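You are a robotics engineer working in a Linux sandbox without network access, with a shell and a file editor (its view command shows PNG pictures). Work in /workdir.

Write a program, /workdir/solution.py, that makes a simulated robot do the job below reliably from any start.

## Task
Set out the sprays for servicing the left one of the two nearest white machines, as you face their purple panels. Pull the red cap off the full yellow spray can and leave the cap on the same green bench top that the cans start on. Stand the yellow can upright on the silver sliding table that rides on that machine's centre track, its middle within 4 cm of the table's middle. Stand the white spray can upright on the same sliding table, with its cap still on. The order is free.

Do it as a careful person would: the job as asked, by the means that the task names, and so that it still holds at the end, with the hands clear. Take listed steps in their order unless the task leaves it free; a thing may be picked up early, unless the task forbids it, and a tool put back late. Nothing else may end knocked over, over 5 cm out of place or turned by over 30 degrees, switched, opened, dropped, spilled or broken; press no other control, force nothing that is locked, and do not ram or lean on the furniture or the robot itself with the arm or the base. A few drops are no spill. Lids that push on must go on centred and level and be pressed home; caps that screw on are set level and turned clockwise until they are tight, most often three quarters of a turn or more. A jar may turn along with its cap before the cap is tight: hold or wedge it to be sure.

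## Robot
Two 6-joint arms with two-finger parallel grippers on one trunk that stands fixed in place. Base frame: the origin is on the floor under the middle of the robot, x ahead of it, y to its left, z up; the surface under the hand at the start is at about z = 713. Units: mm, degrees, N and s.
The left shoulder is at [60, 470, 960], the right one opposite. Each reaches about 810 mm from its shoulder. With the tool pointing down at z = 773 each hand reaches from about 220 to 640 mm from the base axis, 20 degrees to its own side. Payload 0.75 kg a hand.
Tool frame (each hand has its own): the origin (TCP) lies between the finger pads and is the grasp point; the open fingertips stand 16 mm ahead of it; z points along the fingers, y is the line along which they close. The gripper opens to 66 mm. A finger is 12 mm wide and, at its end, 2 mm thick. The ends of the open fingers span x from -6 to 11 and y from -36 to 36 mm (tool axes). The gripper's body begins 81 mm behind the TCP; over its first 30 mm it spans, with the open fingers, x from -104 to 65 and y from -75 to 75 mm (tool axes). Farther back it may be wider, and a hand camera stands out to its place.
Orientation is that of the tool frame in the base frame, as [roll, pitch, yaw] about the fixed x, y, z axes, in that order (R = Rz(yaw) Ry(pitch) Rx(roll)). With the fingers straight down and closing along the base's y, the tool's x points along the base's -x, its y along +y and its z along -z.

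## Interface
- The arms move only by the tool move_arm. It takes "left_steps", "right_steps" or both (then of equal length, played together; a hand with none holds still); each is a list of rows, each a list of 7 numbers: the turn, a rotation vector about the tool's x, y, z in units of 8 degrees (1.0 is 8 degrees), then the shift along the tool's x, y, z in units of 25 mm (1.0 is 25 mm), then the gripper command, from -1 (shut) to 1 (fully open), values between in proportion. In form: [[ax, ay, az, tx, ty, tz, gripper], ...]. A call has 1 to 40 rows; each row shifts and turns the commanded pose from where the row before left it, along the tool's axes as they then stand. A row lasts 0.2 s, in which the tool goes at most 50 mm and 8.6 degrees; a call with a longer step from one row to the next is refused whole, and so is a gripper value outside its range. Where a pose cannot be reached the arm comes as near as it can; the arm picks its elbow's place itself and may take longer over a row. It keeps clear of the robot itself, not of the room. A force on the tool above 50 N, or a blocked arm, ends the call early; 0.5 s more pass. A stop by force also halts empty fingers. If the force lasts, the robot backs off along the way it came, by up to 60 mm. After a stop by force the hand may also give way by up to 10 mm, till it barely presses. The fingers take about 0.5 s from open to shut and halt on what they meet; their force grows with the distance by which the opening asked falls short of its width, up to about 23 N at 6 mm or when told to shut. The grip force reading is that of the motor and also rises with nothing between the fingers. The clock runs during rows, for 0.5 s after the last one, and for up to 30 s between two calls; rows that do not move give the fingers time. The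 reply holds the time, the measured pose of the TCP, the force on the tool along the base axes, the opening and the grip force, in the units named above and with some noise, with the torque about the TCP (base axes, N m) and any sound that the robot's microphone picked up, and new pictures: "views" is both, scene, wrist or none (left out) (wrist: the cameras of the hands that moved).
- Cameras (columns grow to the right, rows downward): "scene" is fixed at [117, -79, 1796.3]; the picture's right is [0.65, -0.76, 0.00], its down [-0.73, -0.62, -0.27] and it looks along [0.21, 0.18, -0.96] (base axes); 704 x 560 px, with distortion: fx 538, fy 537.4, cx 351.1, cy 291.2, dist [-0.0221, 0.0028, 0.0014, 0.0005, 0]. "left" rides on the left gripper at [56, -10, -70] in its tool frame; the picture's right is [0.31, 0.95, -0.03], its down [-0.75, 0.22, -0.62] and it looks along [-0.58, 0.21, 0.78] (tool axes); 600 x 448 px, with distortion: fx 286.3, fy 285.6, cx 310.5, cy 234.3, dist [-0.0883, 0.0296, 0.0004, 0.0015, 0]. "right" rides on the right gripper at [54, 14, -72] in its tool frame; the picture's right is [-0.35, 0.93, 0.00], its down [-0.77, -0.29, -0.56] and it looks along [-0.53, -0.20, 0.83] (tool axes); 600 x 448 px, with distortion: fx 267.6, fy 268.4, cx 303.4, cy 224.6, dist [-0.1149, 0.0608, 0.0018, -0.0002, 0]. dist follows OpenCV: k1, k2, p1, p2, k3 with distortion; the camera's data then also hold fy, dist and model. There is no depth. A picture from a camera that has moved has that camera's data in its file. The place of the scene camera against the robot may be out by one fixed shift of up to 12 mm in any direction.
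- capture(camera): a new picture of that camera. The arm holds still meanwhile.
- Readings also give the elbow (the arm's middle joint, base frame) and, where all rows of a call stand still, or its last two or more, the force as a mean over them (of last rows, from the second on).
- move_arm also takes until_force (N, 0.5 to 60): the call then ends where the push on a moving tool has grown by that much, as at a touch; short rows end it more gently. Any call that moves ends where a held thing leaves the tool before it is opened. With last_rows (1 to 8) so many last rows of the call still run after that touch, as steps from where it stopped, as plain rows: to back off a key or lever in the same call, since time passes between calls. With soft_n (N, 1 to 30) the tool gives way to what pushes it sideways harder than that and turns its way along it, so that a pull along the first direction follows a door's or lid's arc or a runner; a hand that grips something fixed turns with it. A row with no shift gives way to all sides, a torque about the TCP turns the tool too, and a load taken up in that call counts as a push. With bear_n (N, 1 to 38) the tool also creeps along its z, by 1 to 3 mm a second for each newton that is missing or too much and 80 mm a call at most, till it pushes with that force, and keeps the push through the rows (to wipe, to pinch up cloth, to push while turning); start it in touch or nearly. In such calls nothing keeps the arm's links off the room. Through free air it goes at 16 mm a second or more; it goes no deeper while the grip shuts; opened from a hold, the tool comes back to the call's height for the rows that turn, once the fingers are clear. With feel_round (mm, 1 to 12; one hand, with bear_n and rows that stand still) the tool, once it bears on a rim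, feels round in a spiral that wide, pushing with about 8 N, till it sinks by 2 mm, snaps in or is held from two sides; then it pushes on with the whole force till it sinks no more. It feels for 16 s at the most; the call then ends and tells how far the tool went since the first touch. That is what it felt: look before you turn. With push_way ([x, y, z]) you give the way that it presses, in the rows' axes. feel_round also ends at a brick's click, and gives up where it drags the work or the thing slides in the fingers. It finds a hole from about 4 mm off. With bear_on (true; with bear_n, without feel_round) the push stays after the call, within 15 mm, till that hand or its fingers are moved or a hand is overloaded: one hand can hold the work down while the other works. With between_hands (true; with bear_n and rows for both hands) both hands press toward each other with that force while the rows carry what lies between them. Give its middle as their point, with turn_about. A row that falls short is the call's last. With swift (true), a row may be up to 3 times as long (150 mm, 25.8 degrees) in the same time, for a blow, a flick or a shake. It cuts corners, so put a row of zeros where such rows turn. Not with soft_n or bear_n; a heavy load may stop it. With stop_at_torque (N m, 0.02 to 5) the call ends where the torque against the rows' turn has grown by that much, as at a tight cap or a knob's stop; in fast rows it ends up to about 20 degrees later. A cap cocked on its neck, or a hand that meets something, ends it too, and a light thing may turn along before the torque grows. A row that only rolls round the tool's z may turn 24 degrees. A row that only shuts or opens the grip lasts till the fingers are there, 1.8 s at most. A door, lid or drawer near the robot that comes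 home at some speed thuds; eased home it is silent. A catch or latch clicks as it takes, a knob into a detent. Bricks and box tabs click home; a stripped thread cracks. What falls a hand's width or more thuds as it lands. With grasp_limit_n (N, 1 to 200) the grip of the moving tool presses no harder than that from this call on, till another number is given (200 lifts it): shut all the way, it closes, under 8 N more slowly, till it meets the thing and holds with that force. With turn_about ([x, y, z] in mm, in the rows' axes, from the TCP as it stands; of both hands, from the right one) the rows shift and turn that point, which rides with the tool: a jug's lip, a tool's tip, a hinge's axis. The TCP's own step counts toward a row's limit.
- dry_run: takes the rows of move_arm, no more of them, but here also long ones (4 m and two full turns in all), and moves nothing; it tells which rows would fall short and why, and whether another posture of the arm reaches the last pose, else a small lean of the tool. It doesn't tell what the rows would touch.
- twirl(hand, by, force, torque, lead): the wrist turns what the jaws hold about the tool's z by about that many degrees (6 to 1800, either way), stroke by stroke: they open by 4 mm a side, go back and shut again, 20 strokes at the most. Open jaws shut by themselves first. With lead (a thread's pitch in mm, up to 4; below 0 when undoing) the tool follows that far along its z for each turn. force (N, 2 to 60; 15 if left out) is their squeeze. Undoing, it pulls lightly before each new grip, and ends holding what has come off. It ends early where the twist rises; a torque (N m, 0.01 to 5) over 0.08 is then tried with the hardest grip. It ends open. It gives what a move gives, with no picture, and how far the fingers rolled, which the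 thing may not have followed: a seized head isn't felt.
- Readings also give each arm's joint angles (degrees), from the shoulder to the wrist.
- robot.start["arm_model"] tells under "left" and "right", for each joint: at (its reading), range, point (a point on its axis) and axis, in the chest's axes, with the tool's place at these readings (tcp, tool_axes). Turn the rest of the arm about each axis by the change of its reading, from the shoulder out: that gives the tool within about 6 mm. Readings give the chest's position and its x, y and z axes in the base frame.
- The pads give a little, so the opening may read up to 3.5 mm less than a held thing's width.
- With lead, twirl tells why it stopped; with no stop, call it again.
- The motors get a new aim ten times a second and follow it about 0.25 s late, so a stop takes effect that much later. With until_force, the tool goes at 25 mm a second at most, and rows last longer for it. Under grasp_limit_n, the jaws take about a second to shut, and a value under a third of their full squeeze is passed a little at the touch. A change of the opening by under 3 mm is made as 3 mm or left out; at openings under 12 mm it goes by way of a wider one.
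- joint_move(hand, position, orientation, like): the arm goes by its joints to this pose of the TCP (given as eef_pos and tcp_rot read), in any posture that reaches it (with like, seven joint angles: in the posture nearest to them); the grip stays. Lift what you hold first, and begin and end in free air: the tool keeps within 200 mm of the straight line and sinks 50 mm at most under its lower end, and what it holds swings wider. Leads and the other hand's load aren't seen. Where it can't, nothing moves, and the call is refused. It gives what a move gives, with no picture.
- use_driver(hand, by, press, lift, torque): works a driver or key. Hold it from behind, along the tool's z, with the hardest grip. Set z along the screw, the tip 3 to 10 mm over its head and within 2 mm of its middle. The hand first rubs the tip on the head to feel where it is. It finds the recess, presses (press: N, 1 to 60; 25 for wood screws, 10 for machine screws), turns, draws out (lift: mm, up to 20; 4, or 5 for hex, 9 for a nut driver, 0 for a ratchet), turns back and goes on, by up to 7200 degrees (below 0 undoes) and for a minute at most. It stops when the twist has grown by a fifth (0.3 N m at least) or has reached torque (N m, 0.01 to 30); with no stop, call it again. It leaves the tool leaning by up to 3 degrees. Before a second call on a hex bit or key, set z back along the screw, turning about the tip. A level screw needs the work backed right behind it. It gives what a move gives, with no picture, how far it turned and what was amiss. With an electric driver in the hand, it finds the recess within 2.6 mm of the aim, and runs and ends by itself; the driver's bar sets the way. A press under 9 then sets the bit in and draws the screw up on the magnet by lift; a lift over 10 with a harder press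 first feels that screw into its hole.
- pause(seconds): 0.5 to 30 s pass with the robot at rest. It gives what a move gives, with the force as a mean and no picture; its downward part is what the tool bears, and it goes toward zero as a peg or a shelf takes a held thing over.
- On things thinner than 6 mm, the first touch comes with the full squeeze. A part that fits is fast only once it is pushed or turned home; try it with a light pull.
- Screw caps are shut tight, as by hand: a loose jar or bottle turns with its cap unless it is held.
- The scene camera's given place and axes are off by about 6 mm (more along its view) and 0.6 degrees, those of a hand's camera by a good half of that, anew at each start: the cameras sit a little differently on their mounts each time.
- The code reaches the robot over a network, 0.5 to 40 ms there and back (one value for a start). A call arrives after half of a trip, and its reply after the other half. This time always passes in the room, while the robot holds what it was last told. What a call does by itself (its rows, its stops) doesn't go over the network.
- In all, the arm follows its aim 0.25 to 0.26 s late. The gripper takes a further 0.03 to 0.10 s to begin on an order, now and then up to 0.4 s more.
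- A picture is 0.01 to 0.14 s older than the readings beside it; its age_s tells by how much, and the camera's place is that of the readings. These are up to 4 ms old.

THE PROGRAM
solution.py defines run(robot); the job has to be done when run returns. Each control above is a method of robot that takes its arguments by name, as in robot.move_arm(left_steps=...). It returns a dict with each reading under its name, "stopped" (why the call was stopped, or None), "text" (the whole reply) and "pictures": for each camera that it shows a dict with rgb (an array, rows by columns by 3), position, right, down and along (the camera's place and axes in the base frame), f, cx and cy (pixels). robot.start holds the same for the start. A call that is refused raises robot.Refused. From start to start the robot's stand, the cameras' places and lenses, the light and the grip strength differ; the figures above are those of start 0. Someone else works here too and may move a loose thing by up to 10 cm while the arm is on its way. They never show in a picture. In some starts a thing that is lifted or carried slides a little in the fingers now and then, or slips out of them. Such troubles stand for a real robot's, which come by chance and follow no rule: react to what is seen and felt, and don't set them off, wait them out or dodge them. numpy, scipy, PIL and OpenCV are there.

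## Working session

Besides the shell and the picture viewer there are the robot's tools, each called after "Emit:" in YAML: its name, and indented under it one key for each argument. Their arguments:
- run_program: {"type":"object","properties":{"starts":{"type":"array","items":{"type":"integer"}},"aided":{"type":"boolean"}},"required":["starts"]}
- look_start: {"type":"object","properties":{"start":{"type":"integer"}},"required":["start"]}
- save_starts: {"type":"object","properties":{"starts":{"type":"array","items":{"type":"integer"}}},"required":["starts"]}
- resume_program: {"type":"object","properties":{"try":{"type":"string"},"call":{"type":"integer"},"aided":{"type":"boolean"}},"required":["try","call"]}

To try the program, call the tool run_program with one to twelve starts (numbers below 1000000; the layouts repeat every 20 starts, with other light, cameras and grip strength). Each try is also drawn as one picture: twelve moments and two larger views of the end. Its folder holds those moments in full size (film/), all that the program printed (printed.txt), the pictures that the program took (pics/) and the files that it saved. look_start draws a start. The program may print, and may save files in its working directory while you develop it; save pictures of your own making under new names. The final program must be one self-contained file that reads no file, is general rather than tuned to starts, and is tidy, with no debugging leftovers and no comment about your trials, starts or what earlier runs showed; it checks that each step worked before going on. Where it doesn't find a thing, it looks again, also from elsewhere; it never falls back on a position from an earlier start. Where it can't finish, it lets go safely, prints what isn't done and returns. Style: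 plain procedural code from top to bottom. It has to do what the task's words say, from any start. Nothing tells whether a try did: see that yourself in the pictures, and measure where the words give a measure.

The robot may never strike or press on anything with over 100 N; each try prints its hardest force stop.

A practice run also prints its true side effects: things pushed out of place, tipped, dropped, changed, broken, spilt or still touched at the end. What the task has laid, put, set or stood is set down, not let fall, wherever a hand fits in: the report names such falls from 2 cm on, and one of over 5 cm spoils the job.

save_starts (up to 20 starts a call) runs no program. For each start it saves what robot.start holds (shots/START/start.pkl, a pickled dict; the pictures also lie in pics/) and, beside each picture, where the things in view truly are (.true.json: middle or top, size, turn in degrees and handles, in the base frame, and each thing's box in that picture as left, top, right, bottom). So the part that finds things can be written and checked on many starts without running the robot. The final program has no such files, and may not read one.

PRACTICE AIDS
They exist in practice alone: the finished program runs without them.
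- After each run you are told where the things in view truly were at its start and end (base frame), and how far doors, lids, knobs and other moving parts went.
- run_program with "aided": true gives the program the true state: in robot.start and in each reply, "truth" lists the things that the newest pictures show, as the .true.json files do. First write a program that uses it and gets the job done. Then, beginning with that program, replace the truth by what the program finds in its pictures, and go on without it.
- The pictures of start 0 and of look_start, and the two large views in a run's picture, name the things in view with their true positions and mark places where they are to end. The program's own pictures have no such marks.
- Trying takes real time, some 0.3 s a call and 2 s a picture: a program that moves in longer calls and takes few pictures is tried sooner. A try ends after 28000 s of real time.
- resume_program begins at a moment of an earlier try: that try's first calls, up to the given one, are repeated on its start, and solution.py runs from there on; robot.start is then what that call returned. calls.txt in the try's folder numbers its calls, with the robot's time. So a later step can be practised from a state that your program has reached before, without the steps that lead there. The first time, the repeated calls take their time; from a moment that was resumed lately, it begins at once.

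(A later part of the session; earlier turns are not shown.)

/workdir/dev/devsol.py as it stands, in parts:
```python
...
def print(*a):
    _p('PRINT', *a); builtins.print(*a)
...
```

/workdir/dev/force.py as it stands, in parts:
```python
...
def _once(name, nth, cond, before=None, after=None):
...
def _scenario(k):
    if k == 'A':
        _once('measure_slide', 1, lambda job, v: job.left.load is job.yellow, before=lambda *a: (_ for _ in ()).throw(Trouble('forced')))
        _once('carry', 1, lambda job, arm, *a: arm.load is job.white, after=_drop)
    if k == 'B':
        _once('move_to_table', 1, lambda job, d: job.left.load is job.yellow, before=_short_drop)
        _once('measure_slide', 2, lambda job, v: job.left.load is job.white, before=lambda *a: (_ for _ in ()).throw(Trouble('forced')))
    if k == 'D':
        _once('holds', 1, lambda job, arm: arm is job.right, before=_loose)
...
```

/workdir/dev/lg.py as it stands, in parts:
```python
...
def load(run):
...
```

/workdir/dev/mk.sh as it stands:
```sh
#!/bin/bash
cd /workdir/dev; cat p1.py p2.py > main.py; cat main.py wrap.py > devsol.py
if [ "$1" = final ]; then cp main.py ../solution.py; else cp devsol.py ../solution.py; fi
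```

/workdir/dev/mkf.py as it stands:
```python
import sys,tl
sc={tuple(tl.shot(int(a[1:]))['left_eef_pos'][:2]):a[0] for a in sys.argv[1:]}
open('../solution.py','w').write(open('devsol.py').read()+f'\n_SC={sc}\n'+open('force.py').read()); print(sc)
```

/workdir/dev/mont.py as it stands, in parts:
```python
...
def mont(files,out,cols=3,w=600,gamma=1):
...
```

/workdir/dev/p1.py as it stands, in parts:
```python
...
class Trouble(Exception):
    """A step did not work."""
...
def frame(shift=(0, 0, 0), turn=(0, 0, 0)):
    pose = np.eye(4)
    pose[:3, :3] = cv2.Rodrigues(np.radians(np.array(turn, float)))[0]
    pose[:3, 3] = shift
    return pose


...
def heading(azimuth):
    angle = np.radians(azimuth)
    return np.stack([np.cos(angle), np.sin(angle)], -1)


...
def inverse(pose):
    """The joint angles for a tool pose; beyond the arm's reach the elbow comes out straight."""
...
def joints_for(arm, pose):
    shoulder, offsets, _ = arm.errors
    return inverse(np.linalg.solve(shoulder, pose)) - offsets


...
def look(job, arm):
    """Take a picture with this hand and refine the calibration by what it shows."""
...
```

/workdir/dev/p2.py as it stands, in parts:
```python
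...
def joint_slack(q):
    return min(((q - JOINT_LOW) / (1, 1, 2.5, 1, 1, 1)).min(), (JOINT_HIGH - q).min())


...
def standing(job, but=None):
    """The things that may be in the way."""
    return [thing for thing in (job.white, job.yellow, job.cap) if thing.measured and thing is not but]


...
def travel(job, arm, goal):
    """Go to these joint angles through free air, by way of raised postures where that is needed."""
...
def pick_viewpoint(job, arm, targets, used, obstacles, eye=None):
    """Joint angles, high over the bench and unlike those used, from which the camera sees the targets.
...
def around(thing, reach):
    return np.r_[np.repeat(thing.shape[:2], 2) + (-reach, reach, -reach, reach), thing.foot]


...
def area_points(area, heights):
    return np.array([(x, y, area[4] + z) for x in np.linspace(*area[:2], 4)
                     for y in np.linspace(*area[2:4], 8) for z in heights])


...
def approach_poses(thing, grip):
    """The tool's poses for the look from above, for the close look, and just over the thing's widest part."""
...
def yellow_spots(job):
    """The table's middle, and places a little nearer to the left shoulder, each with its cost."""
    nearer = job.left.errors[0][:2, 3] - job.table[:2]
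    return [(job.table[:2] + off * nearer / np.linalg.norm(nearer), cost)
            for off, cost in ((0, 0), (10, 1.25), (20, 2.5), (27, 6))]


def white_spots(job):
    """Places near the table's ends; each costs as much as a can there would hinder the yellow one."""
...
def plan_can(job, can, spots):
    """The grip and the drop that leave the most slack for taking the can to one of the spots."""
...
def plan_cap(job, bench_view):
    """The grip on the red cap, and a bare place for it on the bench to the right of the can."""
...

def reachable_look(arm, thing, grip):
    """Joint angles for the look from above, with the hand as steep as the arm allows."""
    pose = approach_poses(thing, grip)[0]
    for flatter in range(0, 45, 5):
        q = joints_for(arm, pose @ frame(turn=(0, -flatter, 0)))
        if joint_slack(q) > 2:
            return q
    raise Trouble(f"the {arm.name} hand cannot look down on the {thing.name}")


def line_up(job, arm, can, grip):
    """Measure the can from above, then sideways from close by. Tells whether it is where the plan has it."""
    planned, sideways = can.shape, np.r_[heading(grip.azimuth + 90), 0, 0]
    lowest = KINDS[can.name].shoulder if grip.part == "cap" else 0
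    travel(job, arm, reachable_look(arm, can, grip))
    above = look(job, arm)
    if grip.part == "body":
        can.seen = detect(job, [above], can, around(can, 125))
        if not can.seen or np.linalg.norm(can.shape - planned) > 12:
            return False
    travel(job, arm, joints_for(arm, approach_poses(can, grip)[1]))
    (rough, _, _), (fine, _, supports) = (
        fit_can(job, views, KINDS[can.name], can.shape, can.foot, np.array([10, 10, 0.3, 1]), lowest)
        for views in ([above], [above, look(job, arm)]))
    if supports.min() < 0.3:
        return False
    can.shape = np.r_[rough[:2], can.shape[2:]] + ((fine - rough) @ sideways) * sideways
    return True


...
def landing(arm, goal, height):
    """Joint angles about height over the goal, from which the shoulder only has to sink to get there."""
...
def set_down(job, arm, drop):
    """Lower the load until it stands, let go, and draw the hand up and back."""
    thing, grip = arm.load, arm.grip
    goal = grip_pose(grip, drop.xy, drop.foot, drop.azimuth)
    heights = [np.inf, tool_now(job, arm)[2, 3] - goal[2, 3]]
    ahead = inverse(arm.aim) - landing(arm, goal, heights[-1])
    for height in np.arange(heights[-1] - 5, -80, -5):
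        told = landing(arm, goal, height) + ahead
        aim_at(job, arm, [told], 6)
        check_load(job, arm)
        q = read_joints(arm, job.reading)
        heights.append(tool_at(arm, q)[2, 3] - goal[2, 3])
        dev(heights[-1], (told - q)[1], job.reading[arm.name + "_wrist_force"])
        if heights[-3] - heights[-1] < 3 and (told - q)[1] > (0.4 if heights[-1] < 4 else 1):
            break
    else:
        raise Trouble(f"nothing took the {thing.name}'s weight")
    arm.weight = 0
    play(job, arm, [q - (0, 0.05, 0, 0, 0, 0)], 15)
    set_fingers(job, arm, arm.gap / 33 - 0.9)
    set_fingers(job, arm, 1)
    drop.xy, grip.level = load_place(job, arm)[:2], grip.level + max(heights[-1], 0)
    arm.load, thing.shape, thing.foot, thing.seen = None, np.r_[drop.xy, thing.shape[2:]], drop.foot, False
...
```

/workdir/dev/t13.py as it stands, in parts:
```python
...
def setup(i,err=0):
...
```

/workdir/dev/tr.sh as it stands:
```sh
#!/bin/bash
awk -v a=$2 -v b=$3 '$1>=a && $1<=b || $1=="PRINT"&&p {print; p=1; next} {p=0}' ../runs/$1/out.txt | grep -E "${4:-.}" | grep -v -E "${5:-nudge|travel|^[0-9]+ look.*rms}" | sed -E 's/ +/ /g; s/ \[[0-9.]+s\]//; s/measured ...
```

Emit:
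run_program:
  starts: [36,20,21,37,23,39]
  aided: true

```text
start 36: the program ran to its end; ended at 470 s after 309 calls; force stops 0; side effects: none; picture: runs/019_start36/film.png
truly, at the start (base frame, mm): lubricant can middle [295.0, -169.0, 906.0], turned -87.0 degrees; first finished robot table middle [614.0, 31.0, 990.0], slid to 0.0 (shut 0.0, open 306.0); flux cleaner can middle [316.0, 13.0, 881.0], turned -167.0 degrees; can cap middle [295.0, -169.0, 1011.0], turned -87.0 degrees; first finished robot emergency stop middle [433.0, 250.0, 937.0], slid to 0.0 (shut 0.0, open 8.0); first finished robot start button middle [409.0, 250.0, 875.0], slid to -0.0 (shut 0.0, open 4.0); second finished robot emergency stop middle [398.0, -764.0, 937.0], slid to 0.0 (shut 0.0, open 8.0); second finished robot start button middle [374.0, -764.0, 875.0], slid to -0.0 (shut 0.0, open 4.0); iron heater unit middle [608.0, -393.0, 872.0], turned 4.0 degrees
truly, at the end (base frame, mm): lubricant can middle [598.0, 48.0, 1118.0], turned -22.0 degrees; first finished robot table middle [614.0, 31.0, 990.0], slid to 0.0 (shut 0.0, open 306.0); flux cleaner can middle [616.0, 168.0, 1092.0], turned -165.0 degrees; first finished robot emergency stop middle [433.0, 250.0, 937.0], slid to 0.0 (shut 0.0, open 8.0); second finished robot emergency stop middle [398.0, -764.0, 937.0], slid to 0.0 (shut 0.0, open 8.0); first finished robot start button middle [409.0, 250.0, 875.0], slid to -0.0 (shut 0.0, open 4.0); can cap middle [311.0, -296.0, 811.0], turned -87.0 degrees; can cap middle [616.0, 168.0, 1171.0], turned -165.0 degrees
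truly, parts that move: first finished robot table slides from 0 (shut) to 306 (open) mm: 0 at the start, 0 to 0 on the way, 0 at the end; first finished robot emergency stop slides from 0 (shut) to 8 (open) mm: 0 at the start, 0 to 0 on the way, 0 at the end; first finished robot start button slides from 0 (shut) to 4 (open) mm: -0 at the start, -0 to -0 on the way, -0 at the end; second finished robot emergency stop slides from 0 (shut) to 8 (open) mm: 0 at the start, 0 to 0 on the way, 0 at the end; second finished robot start button slides from 0 (shut) to 4 (open) mm: -0 at the start, -0 to -0 on the way, -0 at the end; first finished robot tool slide slides from 0 (shut) to 74 (open) mm: 0 at the start, 0 to 0 on the way, 0 at the end
scenario A
Trouble: the white can has slipped.
Trouble: forced.
Done: both cans stand on the table, the cap on the bench.

start 20: the program ran to its end; ended at 474 s after 305 calls; force stops 0; side effects: none; picture: runs/019_start20/film.png
truly, at the start (base frame, mm): lubricant can middle [265.0, -82.0, 820.0], turned -70.0 degrees; first finished robot table middle [537.0, 107.0, 895.0], slid to 0.0 (shut 0.0, open 275.0); flux cleaner can middle [274.0, 67.0, 797.0], turned -159.0 degrees; can cap middle [265.0, -82.0, 913.0], turned -70.0 degrees; can cap middle [274.0, 67.0, 867.0], turned -159.0 degrees; first finished robot emergency stop middle [361.0, 291.0, 847.0], slid to 0.0 (shut 0.0, open 8.0); first finished robot start button middle [339.0, 290.0, 791.0], slid to -0.0 (shut 0.0, open 4.0)
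truly, at the end (base frame, mm): lubricant can middle [540.0, 109.0, 1009.0], turned -34.0 degrees; first finished robot table middle [537.0, 107.0, 895.0], slid to 0.0 (shut 0.0, open 275.0); flux cleaner can middle [494.0, -19.0, 986.0], turned -144.0 degrees; second finished robot emergency stop middle [398.0, -620.0, 847.0], slid to 0.0 (shut 0.0, open 8.0); first finished robot emergency stop middle [361.0, 291.0, 847.0], slid to 0.0 (shut 0.0, open 8.0)
truly, parts that move: first finished robot table slides from 0 (shut) to 275 (open) mm: 0 at the start, 0 to 0 on the way, 0 at the end; first finished robot emergency stop slides from 0 (shut) to 8 (open) mm: 0 at the start, 0 to 0 on the way, 0 at the end; first finished robot start button slides from 0 (shut) to 4 (open) mm: -0 at the start, -0 to -0 on the way, -0 at the end; second finished robot emergency stop slides from 0 (shut) to 8 (open) mm: 0 at the start, 0 to 0 on the way, 0 at the end; first finished robot tool slide slides from 0 (shut) to 66 (open) mm: 0 at the start, 0 to 0 on the way, 0 at the end
scenario A
Trouble: the white can has slipped.
Trouble: forced.
Done: both cans stand on the table, the cap on the bench.

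start 21: the program ran to its end; ended at 662 s after 355 calls; force stops 0; side effects: none; picture: runs/019_start21/film.png
truly, at the start (base frame, mm): lubricant can middle [331.0, -59.0, 912.0], turned -94.0 degrees; first finished robot table middle [662.0, 116.0, 996.0], slid to 0.0 (shut 0.0, open 305.0); flux cleaner can middle [351.0, 116.0, 887.0], turned 172.0 degrees; second finished robot emergency stop middle [396.0, -659.0, 943.0], slid to 0.0 (shut 0.0, open 8.0); first finished robot emergency stop middle [497.0, 345.0, 943.0], slid to 0.0 (shut 0.0, open 8.0); second finished robot start button middle [372.0, -657.0, 881.0], slid to -0.0 (shut 0.0, open 4.0); first finished robot start button middle [473.0, 347.0, 881.0], slid to -0.0 (shut 0.0, open 4.0); can cap middle [351.0, 116.0, 965.0], turned 172.0 degrees; can cap middle [331.0, -59.0, 1016.0], turned -94.0 degrees
truly, at the end (base frame, mm): lubricant can middle [611.0, 137.0, 1123.0], turned -15.0 degrees; first finished robot table middle [662.0, 116.0, 996.0], slid to 0.0 (shut 0.0, open 305.0); flux cleaner can middle [691.0, 251.0, 1097.0], turned -177.0 degrees; second finished robot emergency stop middle [396.0, -659.0, 943.0], slid to 0.0 (shut 0.0, open 8.0); first finished robot emergency stop middle [497.0, 345.0, 943.0], slid to 0.0 (shut 0.0, open 8.0); second finished robot start button middle [372.0, -657.0, 881.0], slid to -0.0 (shut 0.0, open 4.0); first finished robot start button middle [473.0, 347.0, 881.0], slid to -0.0 (shut 0.0, open 4.0)
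truly, parts that move: first finished robot table slides from 0 (shut) to 305 (open) mm: 0 at the start, 0 to 0 on the way, 0 at the end; second finished robot emergency stop slides from 0 (shut) to 8 (open) mm: 0 at the start, 0 to 0 on the way, 0 at the end; first finished robot emergency stop slides from 0 (shut) to 8 (open) mm: 0 at the start, 0 to 0 on the way, 0 at the end; second finished robot start button slides from 0 (shut) to 4 (open) mm: -0 at the start, -0 to -0 on the way, -0 at the end; first finished robot start button slides from 0 (shut) to 4 (open) mm: -0 at the start, -0 to -0 on the way, -0 at the end; first finished robot tool slide slides from 0 (shut) to 74 (open) mm: 0 at the start, 0 to 0 on the way, 0 at the end
scenario B
Trouble: forced.
Trouble: the open can does not stand where it should.
Trouble: the open can could not be gripped.
Trouble: the open can could not be gripped.
Trouble: the open can could not be gripped.
Not done: the yellow can is not seen standing at the table's middle.

start 37: the program ran to its end; ended at 676 s after 367 calls; force stops 0; side effects: none; picture: runs/019_start37/film.png
truly, at the start (base frame, mm): lubricant can middle [311.0, -133.0, 815.0], turned -67.0 degrees; first finished robot table middle [595.0, 50.0, 887.0], slid to 0.0 (shut 0.0, open 273.0); flux cleaner can middle [330.0, 41.0, 792.0], turned 161.0 degrees; can cap middle [311.0, -133.0, 911.0], turned -67.0 degrees; can cap middle [330.0, 41.0, 864.0], turned 161.0 degrees; first finished robot emergency stop middle [438.0, 248.0, 839.0], slid to 0.0 (shut 0.0, open 8.0); first finished robot start button middle [416.0, 248.0, 784.0], slid to -0.0 (shut 0.0, open 4.0)
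truly, at the end (base frame, mm): lubricant can middle [585.0, 86.0, 1004.0], turned -41.0 degrees; first finished robot table middle [595.0, 50.0, 887.0], slid to 0.0 (shut 0.0, open 273.0); flux cleaner can middle [535.0, -66.0, 980.0], turned 174.0 degrees; second finished robot emergency stop middle [391.0, -655.0, 839.0], slid to 0.0 (shut 0.0, open 8.0)
truly, parts that move: first finished robot table slides from 0 (shut) to 273 (open) mm: 0 at the start, 0 to 0 on the way, 0 at the end; first finished robot emergency stop slides from 0 (shut) to 8 (open) mm: 0 at the start, 0 to 0 on the way, 0 at the end; first finished robot start button slides from 0 (shut) to 4 (open) mm: -0 at the start, -0 to -0 on the way, -0 at the end; second finished robot emergency stop slides from 0 (shut) to 8 (open) mm: 0 at the start, 0 to 0 on the way, 0 at the end; first finished robot tool slide slides from 0 (shut) to 66 (open) mm: 0 at the start, 0 to 0 on the way, 0 at the end; first finished robot carriage slides from 0 (shut) to 320 (open) mm: 0 at the start, 0 to 0 on the way, 0 at the end
scenario B
Trouble: forced.
Trouble: the open can does not stand where it should.
Trouble: the open can could not be gripped.
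Trouble: the open can could not be gripped.
Trouble: the open can could not be gripped.
Not done: the yellow can is not seen standing at the table's middle.

start 23: the program ran to its end; ended at 486 s after 348 calls; force stops 1, the hardest at 50 N; side effects: none; picture: runs/019_start23/film.png
truly, at the start (base frame, mm): lubricant can middle [394.0, -96.0, 897.0], turned -73.0 degrees; first finished robot table middle [677.0, 119.0, 977.0], slid to 0.0 (shut 0.0, open 301.0); flux cleaner can middle [386.0, 80.0, 872.0], turned 166.0 degrees; first finished robot emergency stop middle [484.0, 320.0, 925.0], slid to 0.0 (shut 0.0, open 8.0); first finished robot start button middle [461.0, 319.0, 864.0], slid to -0.0 (shut 0.0, open 4.0); brown flux bottle middle [540.0, 485.0, 877.0], turned 17.0 degrees; second finished robot emergency stop middle [523.0, -674.0, 925.0], slid to 0.0 (shut 0.0, open 8.0); second finished robot start button middle [499.0, -676.0, 864.0], slid to -0.0 (shut 0.0, open 4.0); can cap middle [394.0, -96.0, 1002.0], turned -73.0 degrees; can cap middle [386.0, 80.0, 951.0], turned 166.0 degrees
truly, at the end (base frame, mm): lubricant can middle [662.0, 126.0, 1105.0], turned -4.0 degrees; first finished robot table middle [677.0, 119.0, 977.0], slid to 0.0 (shut 0.0, open 301.0); flux cleaner can middle [688.0, 251.0, 1079.0], turned -179.0 degrees; first finished robot emergency stop middle [484.0, 320.0, 925.0], slid to 0.0 (shut 0.0, open 8.0); first finished robot start button middle [461.0, 319.0, 864.0], slid to -0.0 (shut 0.0, open 4.0); brown flux bottle middle [540.0, 485.0, 877.0], turned 17.0 degrees; second finished robot emergency stop middle [523.0, -674.0, 925.0], slid to 0.0 (shut 0.0, open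 8.0)
truly, parts that move: first finished robot table slides from 0 (shut) to 301 (open) mm: 0 at the start, 0 to 0 on the way, 0 at the end; first finished robot emergency stop slides from 0 (shut) to 8 (open) mm: 0 at the start, 0 to 0 on the way, 0 at the end; first finished robot start button slides from 0 (shut) to 4 (open) mm: -0 at the start, -0 to -0 on the way, -0 at the end; second finished robot emergency stop slides from 0 (shut) to 8 (open) mm: 0 at the start, 0 to 0 on the way, 0 at the end; second finished robot start button slides from 0 (shut) to 4 (open) mm: -0 at the start, -0 to -0 on the way, -0 at the end; first finished robot tool slide slides from 0 (shut) to 73 (open) mm: 0 at the start, 0 to 0 on the way, 0 at the end
scenario D
Trouble: the right arm was stopped: stopped in row 1 (right hand): the force on the tool passed its limit at 50 N (the readings are from after the stop); the commanded pose is now the measured one.
Done: both cans stand on the table, the cap on the bench.

start 39: the program ran to its end; ended at 351 s after 228 calls; force stops 0; side effects: none; picture: runs/019_start39/film.png
truly, at the start (base frame, mm): lubricant can middle [305.0, -124.0, 835.0], turned -78.0 degrees; first finished robot table middle [590.0, 55.0, 901.0], slid to 0.0 (shut 0.0, open 279.0); flux cleaner can middle [313.0, 44.0, 810.0], turned 159.0 degrees; can cap middle [305.0, -124.0, 940.0], turned -78.0 degrees; can cap middle [313.0, 44.0, 889.0], turned 159.0 degrees; first finished robot emergency stop middle [428.0, 257.0, 853.0], slid to 0.0 (shut 0.0, open 8.0); first finished robot start button middle [406.0, 258.0, 796.0], slid to -0.0 (shut 0.0, open 4.0)
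truly, at the end (base frame, mm): lubricant can middle [589.0, 60.0, 1028.0], turned -40.0 degrees; first finished robot table middle [590.0, 55.0, 901.0], slid to 0.0 (shut 0.0, open 279.0); flux cleaner can middle [530.0, -67.0, 1002.0], turned 179.0 degrees; second finished robot emergency stop middle [382.0, -666.0, 853.0], slid to 0.0 (shut 0.0, open 8.0)
truly, parts that move: first finished robot table slides from 0 (shut) to 279 (open) mm: 0 at the start, 0 to 0 on the way, 0 at the end; first finished robot emergency stop slides from 0 (shut) to 8 (open) mm: 0 at the start, 0 to 0 on the way, 0 at the end; first finished robot start button slides from 0 (shut) to 4 (open) mm: -0 at the start, -0 to -0 on the way, -0 at the end; second finished robot emergency stop slides from 0 (shut) to 8 (open) mm: 0 at the start, 0 to 0 on the way, 0 at the end; first finished robot tool slide slides from 0 (shut) to 67 (open) mm: 0 at the start, 0 to 0 on the way, 0 at the end; second finished robot start button slides from 0 (shut) to 4 (open) mm: -0 at the start, -0 to -0 on the way, -0 at the end
scenario D
Done: both cans stand on the table, the cap on the bench.
```

```bash
cd /workdir/dev && ./tr.sh 019_start21 255 300 | head -40; echo; ./tr.sh 019_start37 255 310 | head -30; echo; grep -n -B12 -A8 STOP ../runs/019_start23/out.txt | sed -E 's/ +/ /g; s/ \[[0-9.]+s\]//' | cut -c1-150
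```

```text
264 set_down -> None
266 move_to_table -> None
268 detect -> False {name=yellow can shape=[-46.5 13.4 30.4 246.1] foot=214.50  seen=False}
268 fit_can -> ([-53.3 17.7 30.7 246.1] 1.09 [1.])
268 fit_can -> ([-53.3 17.6 30.7 246.1] 1.13 [0.9])
268 detect -> True {name=open can shape=[-53.3 17.7 30.4 246.1] foot=214.50  seen=True}
269 find -> None
PRINT Trouble: the open can does not stand where it should.
270 let_go -> None
271 let_go -> None
271 plan_can -> ({level=154.57 depth=19.29 pitch=13 part=body azimuth=-15.00 lift_at=[-53.3 17.7]} {xy=[-18.9 8.8] foot=213.97 azimuth=-15.9
273 look ( left) -> view NOMATCH q[-40. 18. 32. 20. 72. -15.]
273 detect -> False {name=open can shape=[-53.3 17.7 30.4 246.1] foot=214.50  seen=True}
273 line_up -> False
275 detect -> False {name=yellow can shape=[-53.3 17.7 30.4 246.1] foot=214.50  seen=False}
275 fit_can -> ([-52.2 16.7 30.9 246.1] 1.10 [1.])
275 fit_can -> ([-55.6 18.2 30.6 246.1] 1.12 [1.])
275 fit_can -> ([-52.2 16.7 30.9 246.1] 1.10 [1.])
275 detect -> True {name=open can shape=[-52.2 16.7 30.4 246.1] foot=214.50  seen=True}
276 find -> None
276 plan_can -> ({level=154.57 depth=19.29 pitch=13 part=body azimuth=-15.00 lift_at=[-52.2 16.7]} {xy=[-18.9 8.8] foot=213.84 azimuth=-16.0
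278 look ( left) -> view NOMATCH q[-40. 18. 31. 21. 72. -15.]
278 detect -> False {name=open can shape=[-52.2 16.7 30.4 246.1] foot=214.50  seen=True}
278 line_up -> False
280 detect -> False {name=yellow can shape=[-52.2 16.7 30.4 246.1] foot=214.50  seen=False}
280 fit_can -> ([-50.7 15.9 30.8 246.1] 1.16 [1.])
280 fit_can -> ([-53.1 18. 30.5 246.1] 1.10 [1.])
280 fit_can -> ([-50.7 15.8 30.8 246.1] 1.15 [1.])
280 detect -> True {name=open can shape=[-50.7 15.9 30.4 246.1] foot=214.50  seen=True}
281 find -> None
281 plan_can -> ({level=154.57 depth=19.29 pitch=13 part=body azimuth=-35.00 lift_at=[-50.7 15.9]} {xy=[-18.9 8.8] foot=213.97 azimuth=-15.9
283 look ( left) -> view NOMATCH q[-25. 17. 34. -12. 70. 13.]
283 detect -> False {name=open can shape=[-50.7 15.9 30.4 246.1] foot=214.50  seen=True}
283 line_up -> False
285 detect -> False {name=yellow can shape=[-50.7 15.9 30.4 246.1] foot=214.50  seen=False}
285 fit_can -> ([-52.1 17.2 30.7 246.1] 1.21 [1.])
285 fit_can -> ([-52.1 17.3 30.7 246.1] 1.21 [1.])
285 detect -> True {name=open can shape=[-52.1 17.2 30.4 246.1] foot=214.50  seen=True}
286 find -> None
286 plan_can -> ({level=154.57 depth=19.29 pitch=13 part=body azimuth=-15.00 lift_at=[-52.1 17.2]} {xy=[-18.9 8.8] foot=213.95 azimuth=-15.9

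255 dev 5.18 -0.92 (-10.00 5.10 -1.50)
256 dev 5.18 -0.49 (-13.50 5.90 -1.50)
257 dev 5.22 -0.14 (-16.10 7.30 0.40)
258 dev 5.09 0.13 (-16.00 6.40 1.80)
259 dev 4.67 0.32 (-14.30 5.80 3.30)
260 dev 4.78 0.65 (-10.30 3.80 6.30)
261 dev 4.73 0.97 (-3.20 1.20 10.30)
262 dev 4.39 1.28 (-5.90 2.20 12.10)
264 set_fingers ( left 0.57) -> 52.90 q[-24 29 77 -83 39 95] F[14.5, -8.2, 1.4] gap 52.9
265 set_fingers ( left 1) -> 65.90 q[-24 29 77 -83 39 95] F[12.7, -7.0, 1.4] gap 65.9
276 set_down -> None
278 move_to_table -> None
280 detect -> False {name=yellow can shape=[-15.1 47.4 26.6 226.9] foot=191.59  seen=False}
280 fit_can -> ([-11.9 35.4 27.1 226.9] 1.12 [1.])
280 fit_can -> ([-11.8 35.4 27.1 226.9] 1.12 [1.])
280 detect -> True {name=open can shape=[-11.9 35.4 26.6 226.9] foot=191.59  seen=True}
281 find -> None
PRINT Trouble: the open can does not stand where it should.
282 let_go -> None
283 let_go -> None
283 plan_can -> ({level=138.90 depth=15.00 pitch=13 part=body azimuth=-75.00 lift_at=[-11.9 35.4]} {xy=[-0.4 0. ] foot=191.51 azimuth=-66.58
285 look ( left) -> view NOMATCH q[-16. 30. 34. -45. 83. 51.]
285 detect -> False {name=open can shape=[-11.9 35.4 26.6 226.9] foot=191.59  seen=True}
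285 line_up -> False
287 detect -> False {name=yellow can shape=[-11.9 35.4 26.6 226.9] foot=191.59  seen=False}
287 fit_can -> ([-10.6 34.9 27.4 226.9] 1.08 [1.])
287 fit_can -> ([-11.3 35.8 27.2 226.9] 1.13 [1.])
287 fit_can -> ([-10.6 35. 27.3 226.9] 1.08 [1.])
287 detect -> True {name=open can shape=[-10.6 34.9 26.6 226.9] foot=191.59  seen=True}
288 find -> None

272-213 carry -> None
273-214 TRUE set_down can cap [-294.1 -343. 44. ] fwd/left/up [-27.1 -0.5 -6.1] tilt 15 gap 49.7
274-215 dev 21.23 -0.32 (1.60 -0.40 4.90)
275-216 dev 16.84 -0.26 (5.40 -0.10 5.20)
276-217 dev 12.74 -0.20 (3.80 -0.70 8.50)
277-218 dev 10.96 0.13 (1.00 1.20 11.20)
278-219 dev 9.48 0.64 (-5.80 2.00 14.20)
279-220 dev 5.11 0.72 (-9.40 -2.00 17.80)
280-221 dev 4.48 1.29 (-14.50 -3.40 24.70)
281-222 dev 0.73 1.27 (-15.60 -3.00 25.40)
282-223 dev -2.96 1.38 (-14.10 -3.20 25.90)
283-224 dev -3.37 2.08 (-19.10 -7.00 35.70)
284:STOP 225 stopped in row 1 (right hand): the force on the tool passed its limit at 50 N (the readings are from after the stop); the commanded pose 
285-225 set_down TROUBLE the right arm was stopped: stopped in row 1 (right hand): the force on the tool passed its limit at 50 N (the readings are fr
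286-225 remove_cap TROUBLE the right arm was stopped: stopped in row 1 (right hand): the force on the tool passed its limit at 50 N (the readings are 
287-PRINT Trouble: the right arm was stopped: stopped in row 1 (right hand): the force on the tool passed its limit at 50 N (the readings are from aft
288-226 TRUE set_down can cap [-291.9 -340.1 23. ] fwd/left/up [-31.9 -0. 3. ] tilt 0 gap 49.3
289-227 dev -2.69 0.83 (-2.70 -0.70 5.30)
290-228 dev -2.62 1.48 (-10.10 -4.00 14.20)
291-230 set_fingers ( right 0.56) -> 52.90 q[ 19 32 115 73 49 -138] F[-0.2, 1.4, -2.7] gap 52.9
292-231 set_fingers ( right 1) -> 65.90 q[ 19 32 115 73 49 -138] F[2.5, 0.3, -9.9] gap 65.9
```

```bash
cd /workdir/dev && cat > pic.py <<'E'
import pickle,sys,mont
ims=[];C={}
for a in sys.argv[1:]:
    run,i=a.split(':'); L=C.setdefault(run,pickle.load(open(f'/workdir/runs/{run}/log.pkl','rb')))
    ims.append(list(L[int(i)][2]['pictures'].values())[0]['rgb'][...,::-1].copy())
mont.mont(ims,'/workdir/v/a.png',min(3,len(ims)),500)
E
python pic.py 019_start21:273 019_start37:285 019_start21:275
```

```text
(no output)
```

View /workdir/v/a.png

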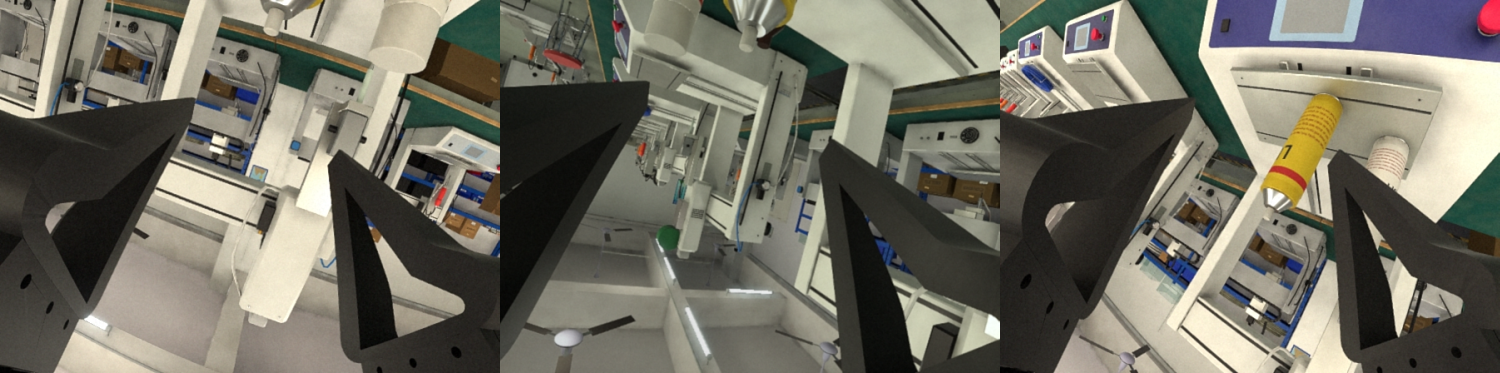

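```bash
cd /workdir/dev && cat > t30.py <<'E'
from t13 import *
def fl(arm,can,g):
    pose=M.approach_poses(can,g)[0]
    for f in range(0,60,5):
        if M.joint_slack(M.joints_for(arm,pose@M.frame(turn=(0,-f,0))))>2: return f
for i in map(int,sys.argv[1:]):
    job=setup(i,1); o=[]
    g,d=M.plan_can(job,job.white,M.white_spots(job)); o.append(fl(job.left,job.white,g))
    job.white.shape[:2]=d.xy; job.white.foot=d.foot
    g,d=M.plan_can(job,job.yellow,M.yellow_spots(job)); o.append(fl(job.left,job.yellow,g))
    g,_=M.plan_cap(job,None); o.append(fl(job.right,job.yellow,g))
    job.yellow.shape[:2]=-45*M.heading(d.azimuth); job.yellow.foot=d.foot; job.yellow.name='open can'
    try: g,d=M.plan_can(job,job.yellow,M.yellow_spots(job)); o.append(fl(job.left,job.yellow,g))
    except M.Trouble: o.append('!')
    print(i,o,end='; ')
E
seq 0 19 | xargs -P2 -n10 python t30.py
```

```text
0 [0, 0, 0, 25]; 1 [0, 0, 0, 45]; 2 [0, 0, 0, 35]; 3 [0, 0, 0, 40]; 4 [0, 5, 0, 45]; 5 [0, 10, 0, 50]; 6 [0, 0, 0, 40]; 7 [0, 0, 0, 40]; 8 [0, 0, 0, 35]; 9 [0, 0, 0, 0]; 10 [0, 0, 0, 20]; 11 [0, 0, 0, 35]; 12 [0, 0, 0, 35]; 13 [0, 0, 0, 45]; 14 [0, 0, 0, 45]; 15 [0, 0, 0, 35]; 16 [0, 5, 0, 40]; 17 [0, 0, 0, 35]; 18 [0, 10, 0, 50]; 19 [0, 0, 0, 35]; 
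```

```bash
cd /workdir/dev && python - <<'E'
s=open('p2.py').read()
def between(a,b): return s[s.index(a):s.index(b)]
def rep(old,new):
    global s
    assert s.count(old)==1,(s.count(old),old)
    s=s.replace(old,new)
rep(between('def reachable_look','def line_up'),'''def look_from_above(job, arm, thing, grip):
    """A picture of the thing from the side of the grip, or from elsewhere if the arm can't get there."""
    pose = approach_poses(thing, grip)[0]
    for flatter in range(0, 25, 5):
        q = joints_for(arm, pose @ frame(turn=(0, -flatter, 0)))
        if joint_slack(q) > 2:
            break
    else:
        q = pick_viewpoint(job, arm, area_points(around(thing, 50), (0, thing.shape[3])), [], standing(job))
    travel(job, arm, q)
    return look(job, arm)


''')
rep('''    travel(job, arm, reachable_look(arm, can, grip))
    above = look(job, arm)
''','''    above = look_from_above(job, arm, can, grip)
''')
rep('''    ahead = inverse(arm.aim) - landing(arm, goal, heights[-1])
''','''    ahead = inverse(arm.aim) - landing(arm, goal, heights[-1])
    most_push = job.reading[arm.name + "_wrist_force"][2] + 28
''')
rep('''        if heights[-3] - heights[-1] < 3 and (told - q)[1] > (0.4 if heights[-1] < 4 else 1):
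''','''        stalled = heights[-3] - heights[-1] < 3 and (told - q)[1] > (0.4 if heights[-1] < 4 else 1)
        if stalled or job.reading[arm.name + "_wrist_force"][2] > most_push:
''')
open('p2.py','w').write(s)
E
python - <<'E'
import glob,re,numpy as np
# force and height traces of all set-downs
for d in sorted(glob.glob('/workdir/runs/01[4689]_*')):
    cur=[];o=[]
    for l in open(d+'/out.txt'):
        m=re.match(r'\d+ dev (\S+) (\S+) \((\S+) (\S+) (\S+)\)',l)
        if m: cur.append([float(x) for x in m.groups()])
        elif cur: c=np.array(cur); o.append(f"h{c[-1,0]:.0f} F{c[0,4]:.0f}>{c[:,4].max():.0f} xy{np.hypot(c[:,2],c[:,3]).max():.0f}"); cur=[]
    print(d[-11:],' | '.join(o))
E
```

```text
014_start10 h-4 F1>9 xy26 | h58 F10>10 xy8 | h-4 F1>18 xy26
014_start11 h0 F2>9 xy24 | h50 F8>10 xy7 | h-2 F-2>8 xy27
014_start12 h-4 F-2>7 xy22 | h-1 F9>33 xy16 | h17 F-4>10 xy24
014_start13 h-6 F3>3 xy16 | h2 F4>14 xy5 | h-2 F-4>9 xy21
014_start14 h-3 F2>8 xy18 | h-0 F6>28 xy14 | h-3 F-8>3 xy23
014_start15 h-2 F-2>8 xy24 | h0 F8>32 xy11 | h-4 F1>8 xy20
/014_start2 h-5 F-4>8 xy25 | h-0 F9>26 xy12 | h-5 F-7>6 xy24
/014_start4 h-5 F1>5 xy13 | h2 F5>21 xy5 | h-7 F3>3 xy22
/014_start6 h-6 F-4>6 xy21 | h3 F6>19 xy18 | h-6 F-8>6 xy29
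/014_start7 h-4 F-2>5 xy24 | h-2 F8>35 xy17 | h-2 F3>7 xy20
/014_start8 h-3 F-0>6 xy21 | h1 F7>24 xy15 | h-5 F2>7 xy19
/014_start9 h-6 F-1>8 xy22 | h2 F8>28 xy17 | h-5 F2>13 xy11
016_start40 h-3 F-3>8 xy21 | h-3 F8>28 xy17 | h-0 F2>7 xy16
016_start41 h-4 F0>10 xy19 | h-1 F6>20 xy7 | h-2 F-2>12 xy22
016_start42 h6 F-2>12 xy25 | h0 F8>21 xy11 | h5 F-5>12 xy22
016_start43 h-4 F-0>6 xy21 | h1 F5>16 xy7 | h-6 F-4>8 xy29
016_start44 h-2 F0>5 xy4 | h-1 F6>31 xy14
016_start45 h-4 F2>5 xy13 | h0 F6>23 xy6 | h0 F-1>12 xy28
016_start51 h5 F4>12 xy24 | h1 F9>32 xy13 | h-1 F-1>7 xy24
016_start53 h22 F4>9 xy13 | h1 F5>13 xy5 | h-3 F-1>10 xy21
016_start56 h-2 F2>5 xy13 | h-2 F6>34 xy14 | h6 F-11>12 xy29
016_start57 h-7 F-2>9 xy27 | h-0 F9>40 xy24 | h-1 F-3>9 xy22
016_start58 h-2 F-2>7 xy16 | h1 F6>25 xy10 | h-2 F5>5 xy41
016_start59 h-2 F-5>11 xy29 | h-3 F8>30 xy14 | h1 F3>8 xy13
018_start44 h-2 F2>5 xy19 | h3 F6>21 xy6 | h-6 F2>8 xy21
018_start53 h0 F2>4 xy16 | h1 F5>13 xy5 | h3 F-2>7 xy25
018_start56 h-6 F2>5 xy11 | h3 F6>24 xy5 | h-0 F1>9 xy22
018_start58 h-1 F-2>5 xy18 | h0 F6>20 xy3 | h1 F-4>2 xy26
019_start20 h-2 F-2>8 xy21 | h1 F9>29 xy16 | h-0 F-6>18 xy12 | h-0 F4>7 xy15
019_start21 h1 F1>13 xy10 | h-1 F-2>9 xy20 | h2 F6>24 xy9 | h-3 F2>9 xy17
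019_start23 h-2 F-3>7 xy18 | h-3 F5>36 xy20 | h-3 F5>14 xy11 | h2 F2>19 xy19 | h-3 F0>14 xy30
019_start36 h-5 F2>7 xy14 | h-2 F6>40 xy14 | h1 F-8>11 xy13 | h-0 F4>4 xy23
019_start37 h3 F5>17 xy15 | h5 F-0>10 xy25 | h-5 F8>34 xy19 | h4 F-12>12 xy24
019_start39 h-2 F1>7 xy24 | h-3 F10>42 xy23 | h1 F4>7 xy17
```

```bash
cd /workdir/dev && python - <<'E'
s=open('p2.py').read()
s=s.replace('''    most_push = job.reading[arm.name + "_wrist_force"][2] + 28
''','').replace('[2] > most_push:','[2] > 24:')
open('p2.py','w').write(s)
s=open('force.py').read()
s=s.replace("""        _once('measure_slide', 2, lambda job, v: job.left.load is job.white, before=lambda *a: (_ for _ in ()).throw(Trouble('forced')))
""","")
open('force.py','w').write(s)
E
./mk.sh; python mkf.py B21 B37
```

```text
{(300.4, 470.4): 'B', (278.4, 84.1): 'B'}
```

Emit:
run_program:
  starts: [21,37,38,26]
  aided: true

```text
start 21: the program ran to its end; ended at 438 s after 294 calls; force stops 0; side effects: none; picture: runs/020_start21/film.png
truly, at the start (base frame, mm): lubricant can middle [331.0, -59.0, 912.0], turned -94.0 degrees; first finished robot table middle [662.0, 116.0, 996.0], slid to 0.0 (shut 0.0, open 305.0); flux cleaner can middle [351.0, 116.0, 887.0], turned 172.0 degrees; second finished robot emergency stop middle [396.0, -659.0, 943.0], slid to 0.0 (shut 0.0, open 8.0); first finished robot emergency stop middle [497.0, 345.0, 943.0], slid to 0.0 (shut 0.0, open 8.0); second finished robot start button middle [372.0, -657.0, 881.0], slid to -0.0 (shut 0.0, open 4.0); first finished robot start button middle [473.0, 347.0, 881.0], slid to -0.0 (shut 0.0, open 4.0); can cap middle [351.0, 116.0, 965.0], turned 172.0 degrees; can cap middle [331.0, -59.0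, 1016.0], turned -94.0 degrees
truly, at the end (base frame, mm): lubricant can middle [647.0, 124.0, 1123.0], turned -42.0 degrees; first finished robot table middle [662.0, 116.0, 996.0], slid to 0.0 (shut 0.0, open 305.0); flux cleaner can middle [695.0, 256.0, 1097.0], turned -140.0 degrees; second finished robot emergency stop middle [396.0, -659.0, 943.0], slid to 0.0 (shut 0.0, open 8.0); first finished robot emergency stop middle [497.0, 345.0, 943.0], slid to 0.0 (shut 0.0, open 8.0); second finished robot start button middle [372.0, -657.0, 881.0], slid to -0.0 (shut 0.0, open 4.0); first finished robot start button middle [473.0, 347.0, 881.0], slid to -0.0 (shut 0.0, open 4.0)
truly, parts that move: first finished robot table slides from 0 (shut) to 305 (open) mm: 0 at the start, 0 to 0 on the way, 0 at the end; second finished robot emergency stop slides from 0 (shut) to 8 (open) mm: 0 at the start, 0 to 0 on the way, 0 at the end; first finished robot emergency stop slides from 0 (shut) to 8 (open) mm: 0 at the start, 0 to 0 on the way, 0 at the end; second finished robot start button slides from 0 (shut) to 4 (open) mm: -0 at the start, -0 to -0 on the way, -0 at the end; first finished robot start button slides from 0 (shut) to 4 (open) mm: -0 at the start, -0 to -0 on the way, -0 at the end; first finished robot tool slide slides from 0 (shut) to 74 (open) mm: 0 at the start, 0 to 0 on the way, 0 at the end
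scenario B
Trouble: the open can does not stand where it should.
Done: both cans stand on the table, the cap on the bench.

start 37: the program ran to its end; ended at 395 s after 271 calls; force stops 0; side effects: none; picture: runs/020_start37/film.png
truly, at the start (base frame, mm): lubricant can middle [311.0, -133.0, 815.0], turned -67.0 degrees; first finished robot table middle [595.0, 50.0, 887.0], slid to 0.0 (shut 0.0, open 273.0); flux cleaner can middle [330.0, 41.0, 792.0], turned 161.0 degrees; can cap middle [311.0, -133.0, 911.0], turned -67.0 degrees; can cap middle [330.0, 41.0, 864.0], turned 161.0 degrees; first finished robot emergency stop middle [438.0, 248.0, 839.0], slid to 0.0 (shut 0.0, open 8.0); first finished robot start button middle [416.0, 248.0, 784.0], slid to -0.0 (shut 0.0, open 4.0)
truly, at the end (base frame, mm): lubricant can middle [597.0, 49.0, 1004.0], turned -29.0 degrees; first finished robot table middle [595.0, 50.0, 887.0], slid to 0.0 (shut 0.0, open 273.0); flux cleaner can middle [537.0, -71.0, 980.0], turned 174.0 degrees; second finished robot emergency stop middle [391.0, -655.0, 839.0], slid to 0.0 (shut 0.0, open 8.0)
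truly, parts that move: first finished robot table slides from 0 (shut) to 273 (open) mm: 0 at the start, 0 to 0 on the way, 0 at the end; first finished robot emergency stop slides from 0 (shut) to 8 (open) mm: 0 at the start, 0 to 0 on the way, 0 at the end; first finished robot start button slides from 0 (shut) to 4 (open) mm: -0 at the start, -0 to -0 on the way, -0 at the end; second finished robot emergency stop slides from 0 (shut) to 8 (open) mm: 0 at the start, 0 to 0 on the way, 0 at the end; first finished robot tool slide slides from 0 (shut) to 66 (open) mm: 0 at the start, 0 to 0 on the way, 0 at the end
scenario B
Trouble: the open can does not stand where it should.
Done: both cans stand on the table, the cap on the bench.

start 38: the program ran to its end; ended at 421 s after 319 calls; force stops 0; side effects: none; picture: runs/020_start38/film.png
truly, at the start (base frame, mm): lubricant can middle [298.0, -133.0, 936.0], turned -68.0 degrees; first finished robot table middle [612.0, 59.0, 1015.0], slid to 0.0 (shut 0.0, open 313.0); flux cleaner can middle [315.0, 51.0, 908.0], turned -176.0 degrees; first finished robot emergency stop middle [427.0, 282.0, 961.0], slid to 0.0 (shut 0.0, open 9.0); first finished robot start button middle [402.0, 282.0, 898.0], slid to -0.0 (shut 0.0, open 4.0); can cap middle [298.0, -133.0, 1048.0], turned -68.0 degrees; second finished robot emergency stop middle [395.0, -753.0, 961.0], slid to 0.0 (shut 0.0, open 9.0); second finished robot start button middle [370.0, -752.0, 898.0], slid to -0.0 (shut 0.0, open 4.0); waste glue jar middle [636.0, 472.0, 890.0], turned -95.0 degrees; can cap middle [315.0, 51.0, 993.0], turned -176.0 degrees
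truly, at the end (base frame, mm): lubricant can middle [602.0, 71.0, 1151.0], turned -6.0 degrees; first finished robot table middle [612.0, 59.0, 1015.0], slid to 0.0 (shut 0.0, open 313.0); flux cleaner can middle [631.0, 195.0, 1124.0], turned -146.0 degrees; first finished robot emergency stop middle [427.0, 282.0, 961.0], slid to 0.0 (shut 0.0, open 9.0); first finished robot start button middle [402.0, 282.0, 898.0], slid to -0.0 (shut 0.0, open 4.0); second finished robot emergency stop middle [395.0, -753.0, 961.0], slid to 0.0 (shut 0.0, open 9.0); can cap middle [304.0, -261.0, 834.0], turned -69.0 degrees; can cap middle [631.0, 195.0, 1208.0], turned -146.0 degrees; second finished robot start button middle [370.0, -752.0, 898.0], slid to -0.0 (shut 0.0, open 4.0)
truly, parts that move: first finished robot table slides from 0 (shut) to 313 (open) mm: 0 at the start, 0 to 0 on the way, 0 at the end; first finished robot emergency stop slides from 0 (shut) to 9 (open) mm: 0 at the start, 0 to 0 on the way, 0 at the end; first finished robot start button slides from 0 (shut) to 4 (open) mm: -0 at the start, -0 to -0 on the way, -0 at the end; second finished robot emergency stop slides from 0 (shut) to 9 (open) mm: 0 at the start, 0 to 0 on the way, 0 at the end; second finished robot start button slides from 0 (shut) to 4 (open) mm: -0 at the start, -0 to -0 on the way, -0 at the end; first finished robot tool slide slides from 0 (shut) to 75 (open) mm: 0 at the start, 0 to 0 on the way, 0 at the end
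scenario B
Trouble: the open can does not stand where it should.
Trouble: nothing took the open can's weight.
Done: both cans stand on the table, the cap on the bench.

start 26: the program ran to its end; ended at 445 s after 308 calls; force stops 0; side effects: none; picture: runs/020_start26/film.png
truly, at the start (base frame, mm): lubricant can middle [420.0, 37.0, 889.0], turned -94.0 degrees; first finished robot table middle [734.0, 199.0, 969.0], slid to 0.0 (shut 0.0, open 300.0); flux cleaner can middle [445.0, 207.0, 864.0], turned 172.0 degrees; can cap middle [420.0, 37.0, 993.0], turned -94.0 degrees; can cap middle [445.0, 207.0, 942.0], turned 172.0 degrees; second finished robot emergency stop middle [463.0, -561.0, 917.0], slid to 0.0 (shut 0.0, open 8.0); second finished robot start button middle [440.0, -558.0, 857.0], slid to -0.0 (shut 0.0, open 4.0)
truly, at the end (base frame, mm): lubricant can middle [716.0, 205.0, 1096.0], turned 2.0 degrees; first finished robot table middle [735.0, 199.0, 969.0], slid to 0.0 (shut 0.0, open 300.0); flux cleaner can middle [724.0, 334.0, 1071.0], turned -144.0 degrees; second finished robot emergency stop middle [463.0, -561.0, 917.0], slid to 0.0 (shut 0.0, open 8.0); second finished robot start button middle [440.0, -558.0, 857.0], slid to -0.0 (shut 0.0, open 4.0); first finished robot emergency stop middle [575.0, 427.0, 917.0], slid to 0.0 (shut 0.0, open 8.0)
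truly, parts that move: first finished robot table slides from 0 (shut) to 300 (open) mm: 0 at the start, 0 to 0 on the way, 0 at the end; second finished robot emergency stop slides from 0 (shut) to 8 (open) mm: 0 at the start, 0 to 0 on the way, 0 at the end; second finished robot start button slides from 0 (shut) to 4 (open) mm: -0 at the start, -0 to -0 on the way, -0 at the end; first finished robot emergency stop slides from 0 (shut) to 8 (open) mm: 0 at the start, 0 to 0 on the way, 0 at the end; first finished robot start button slides from 0 (shut) to 4 (open) mm: -0 at the start, -0 to -0 on the way, -0 at the end; first finished robot tool slide slides from 0 (shut) to 72 (open) mm: 0 at the start, 0 to 0 on the way, 0 at the end
scenario B
Trouble: the open can does not stand where it should.
Done: both cans stand on the table, the cap on the bench.
```

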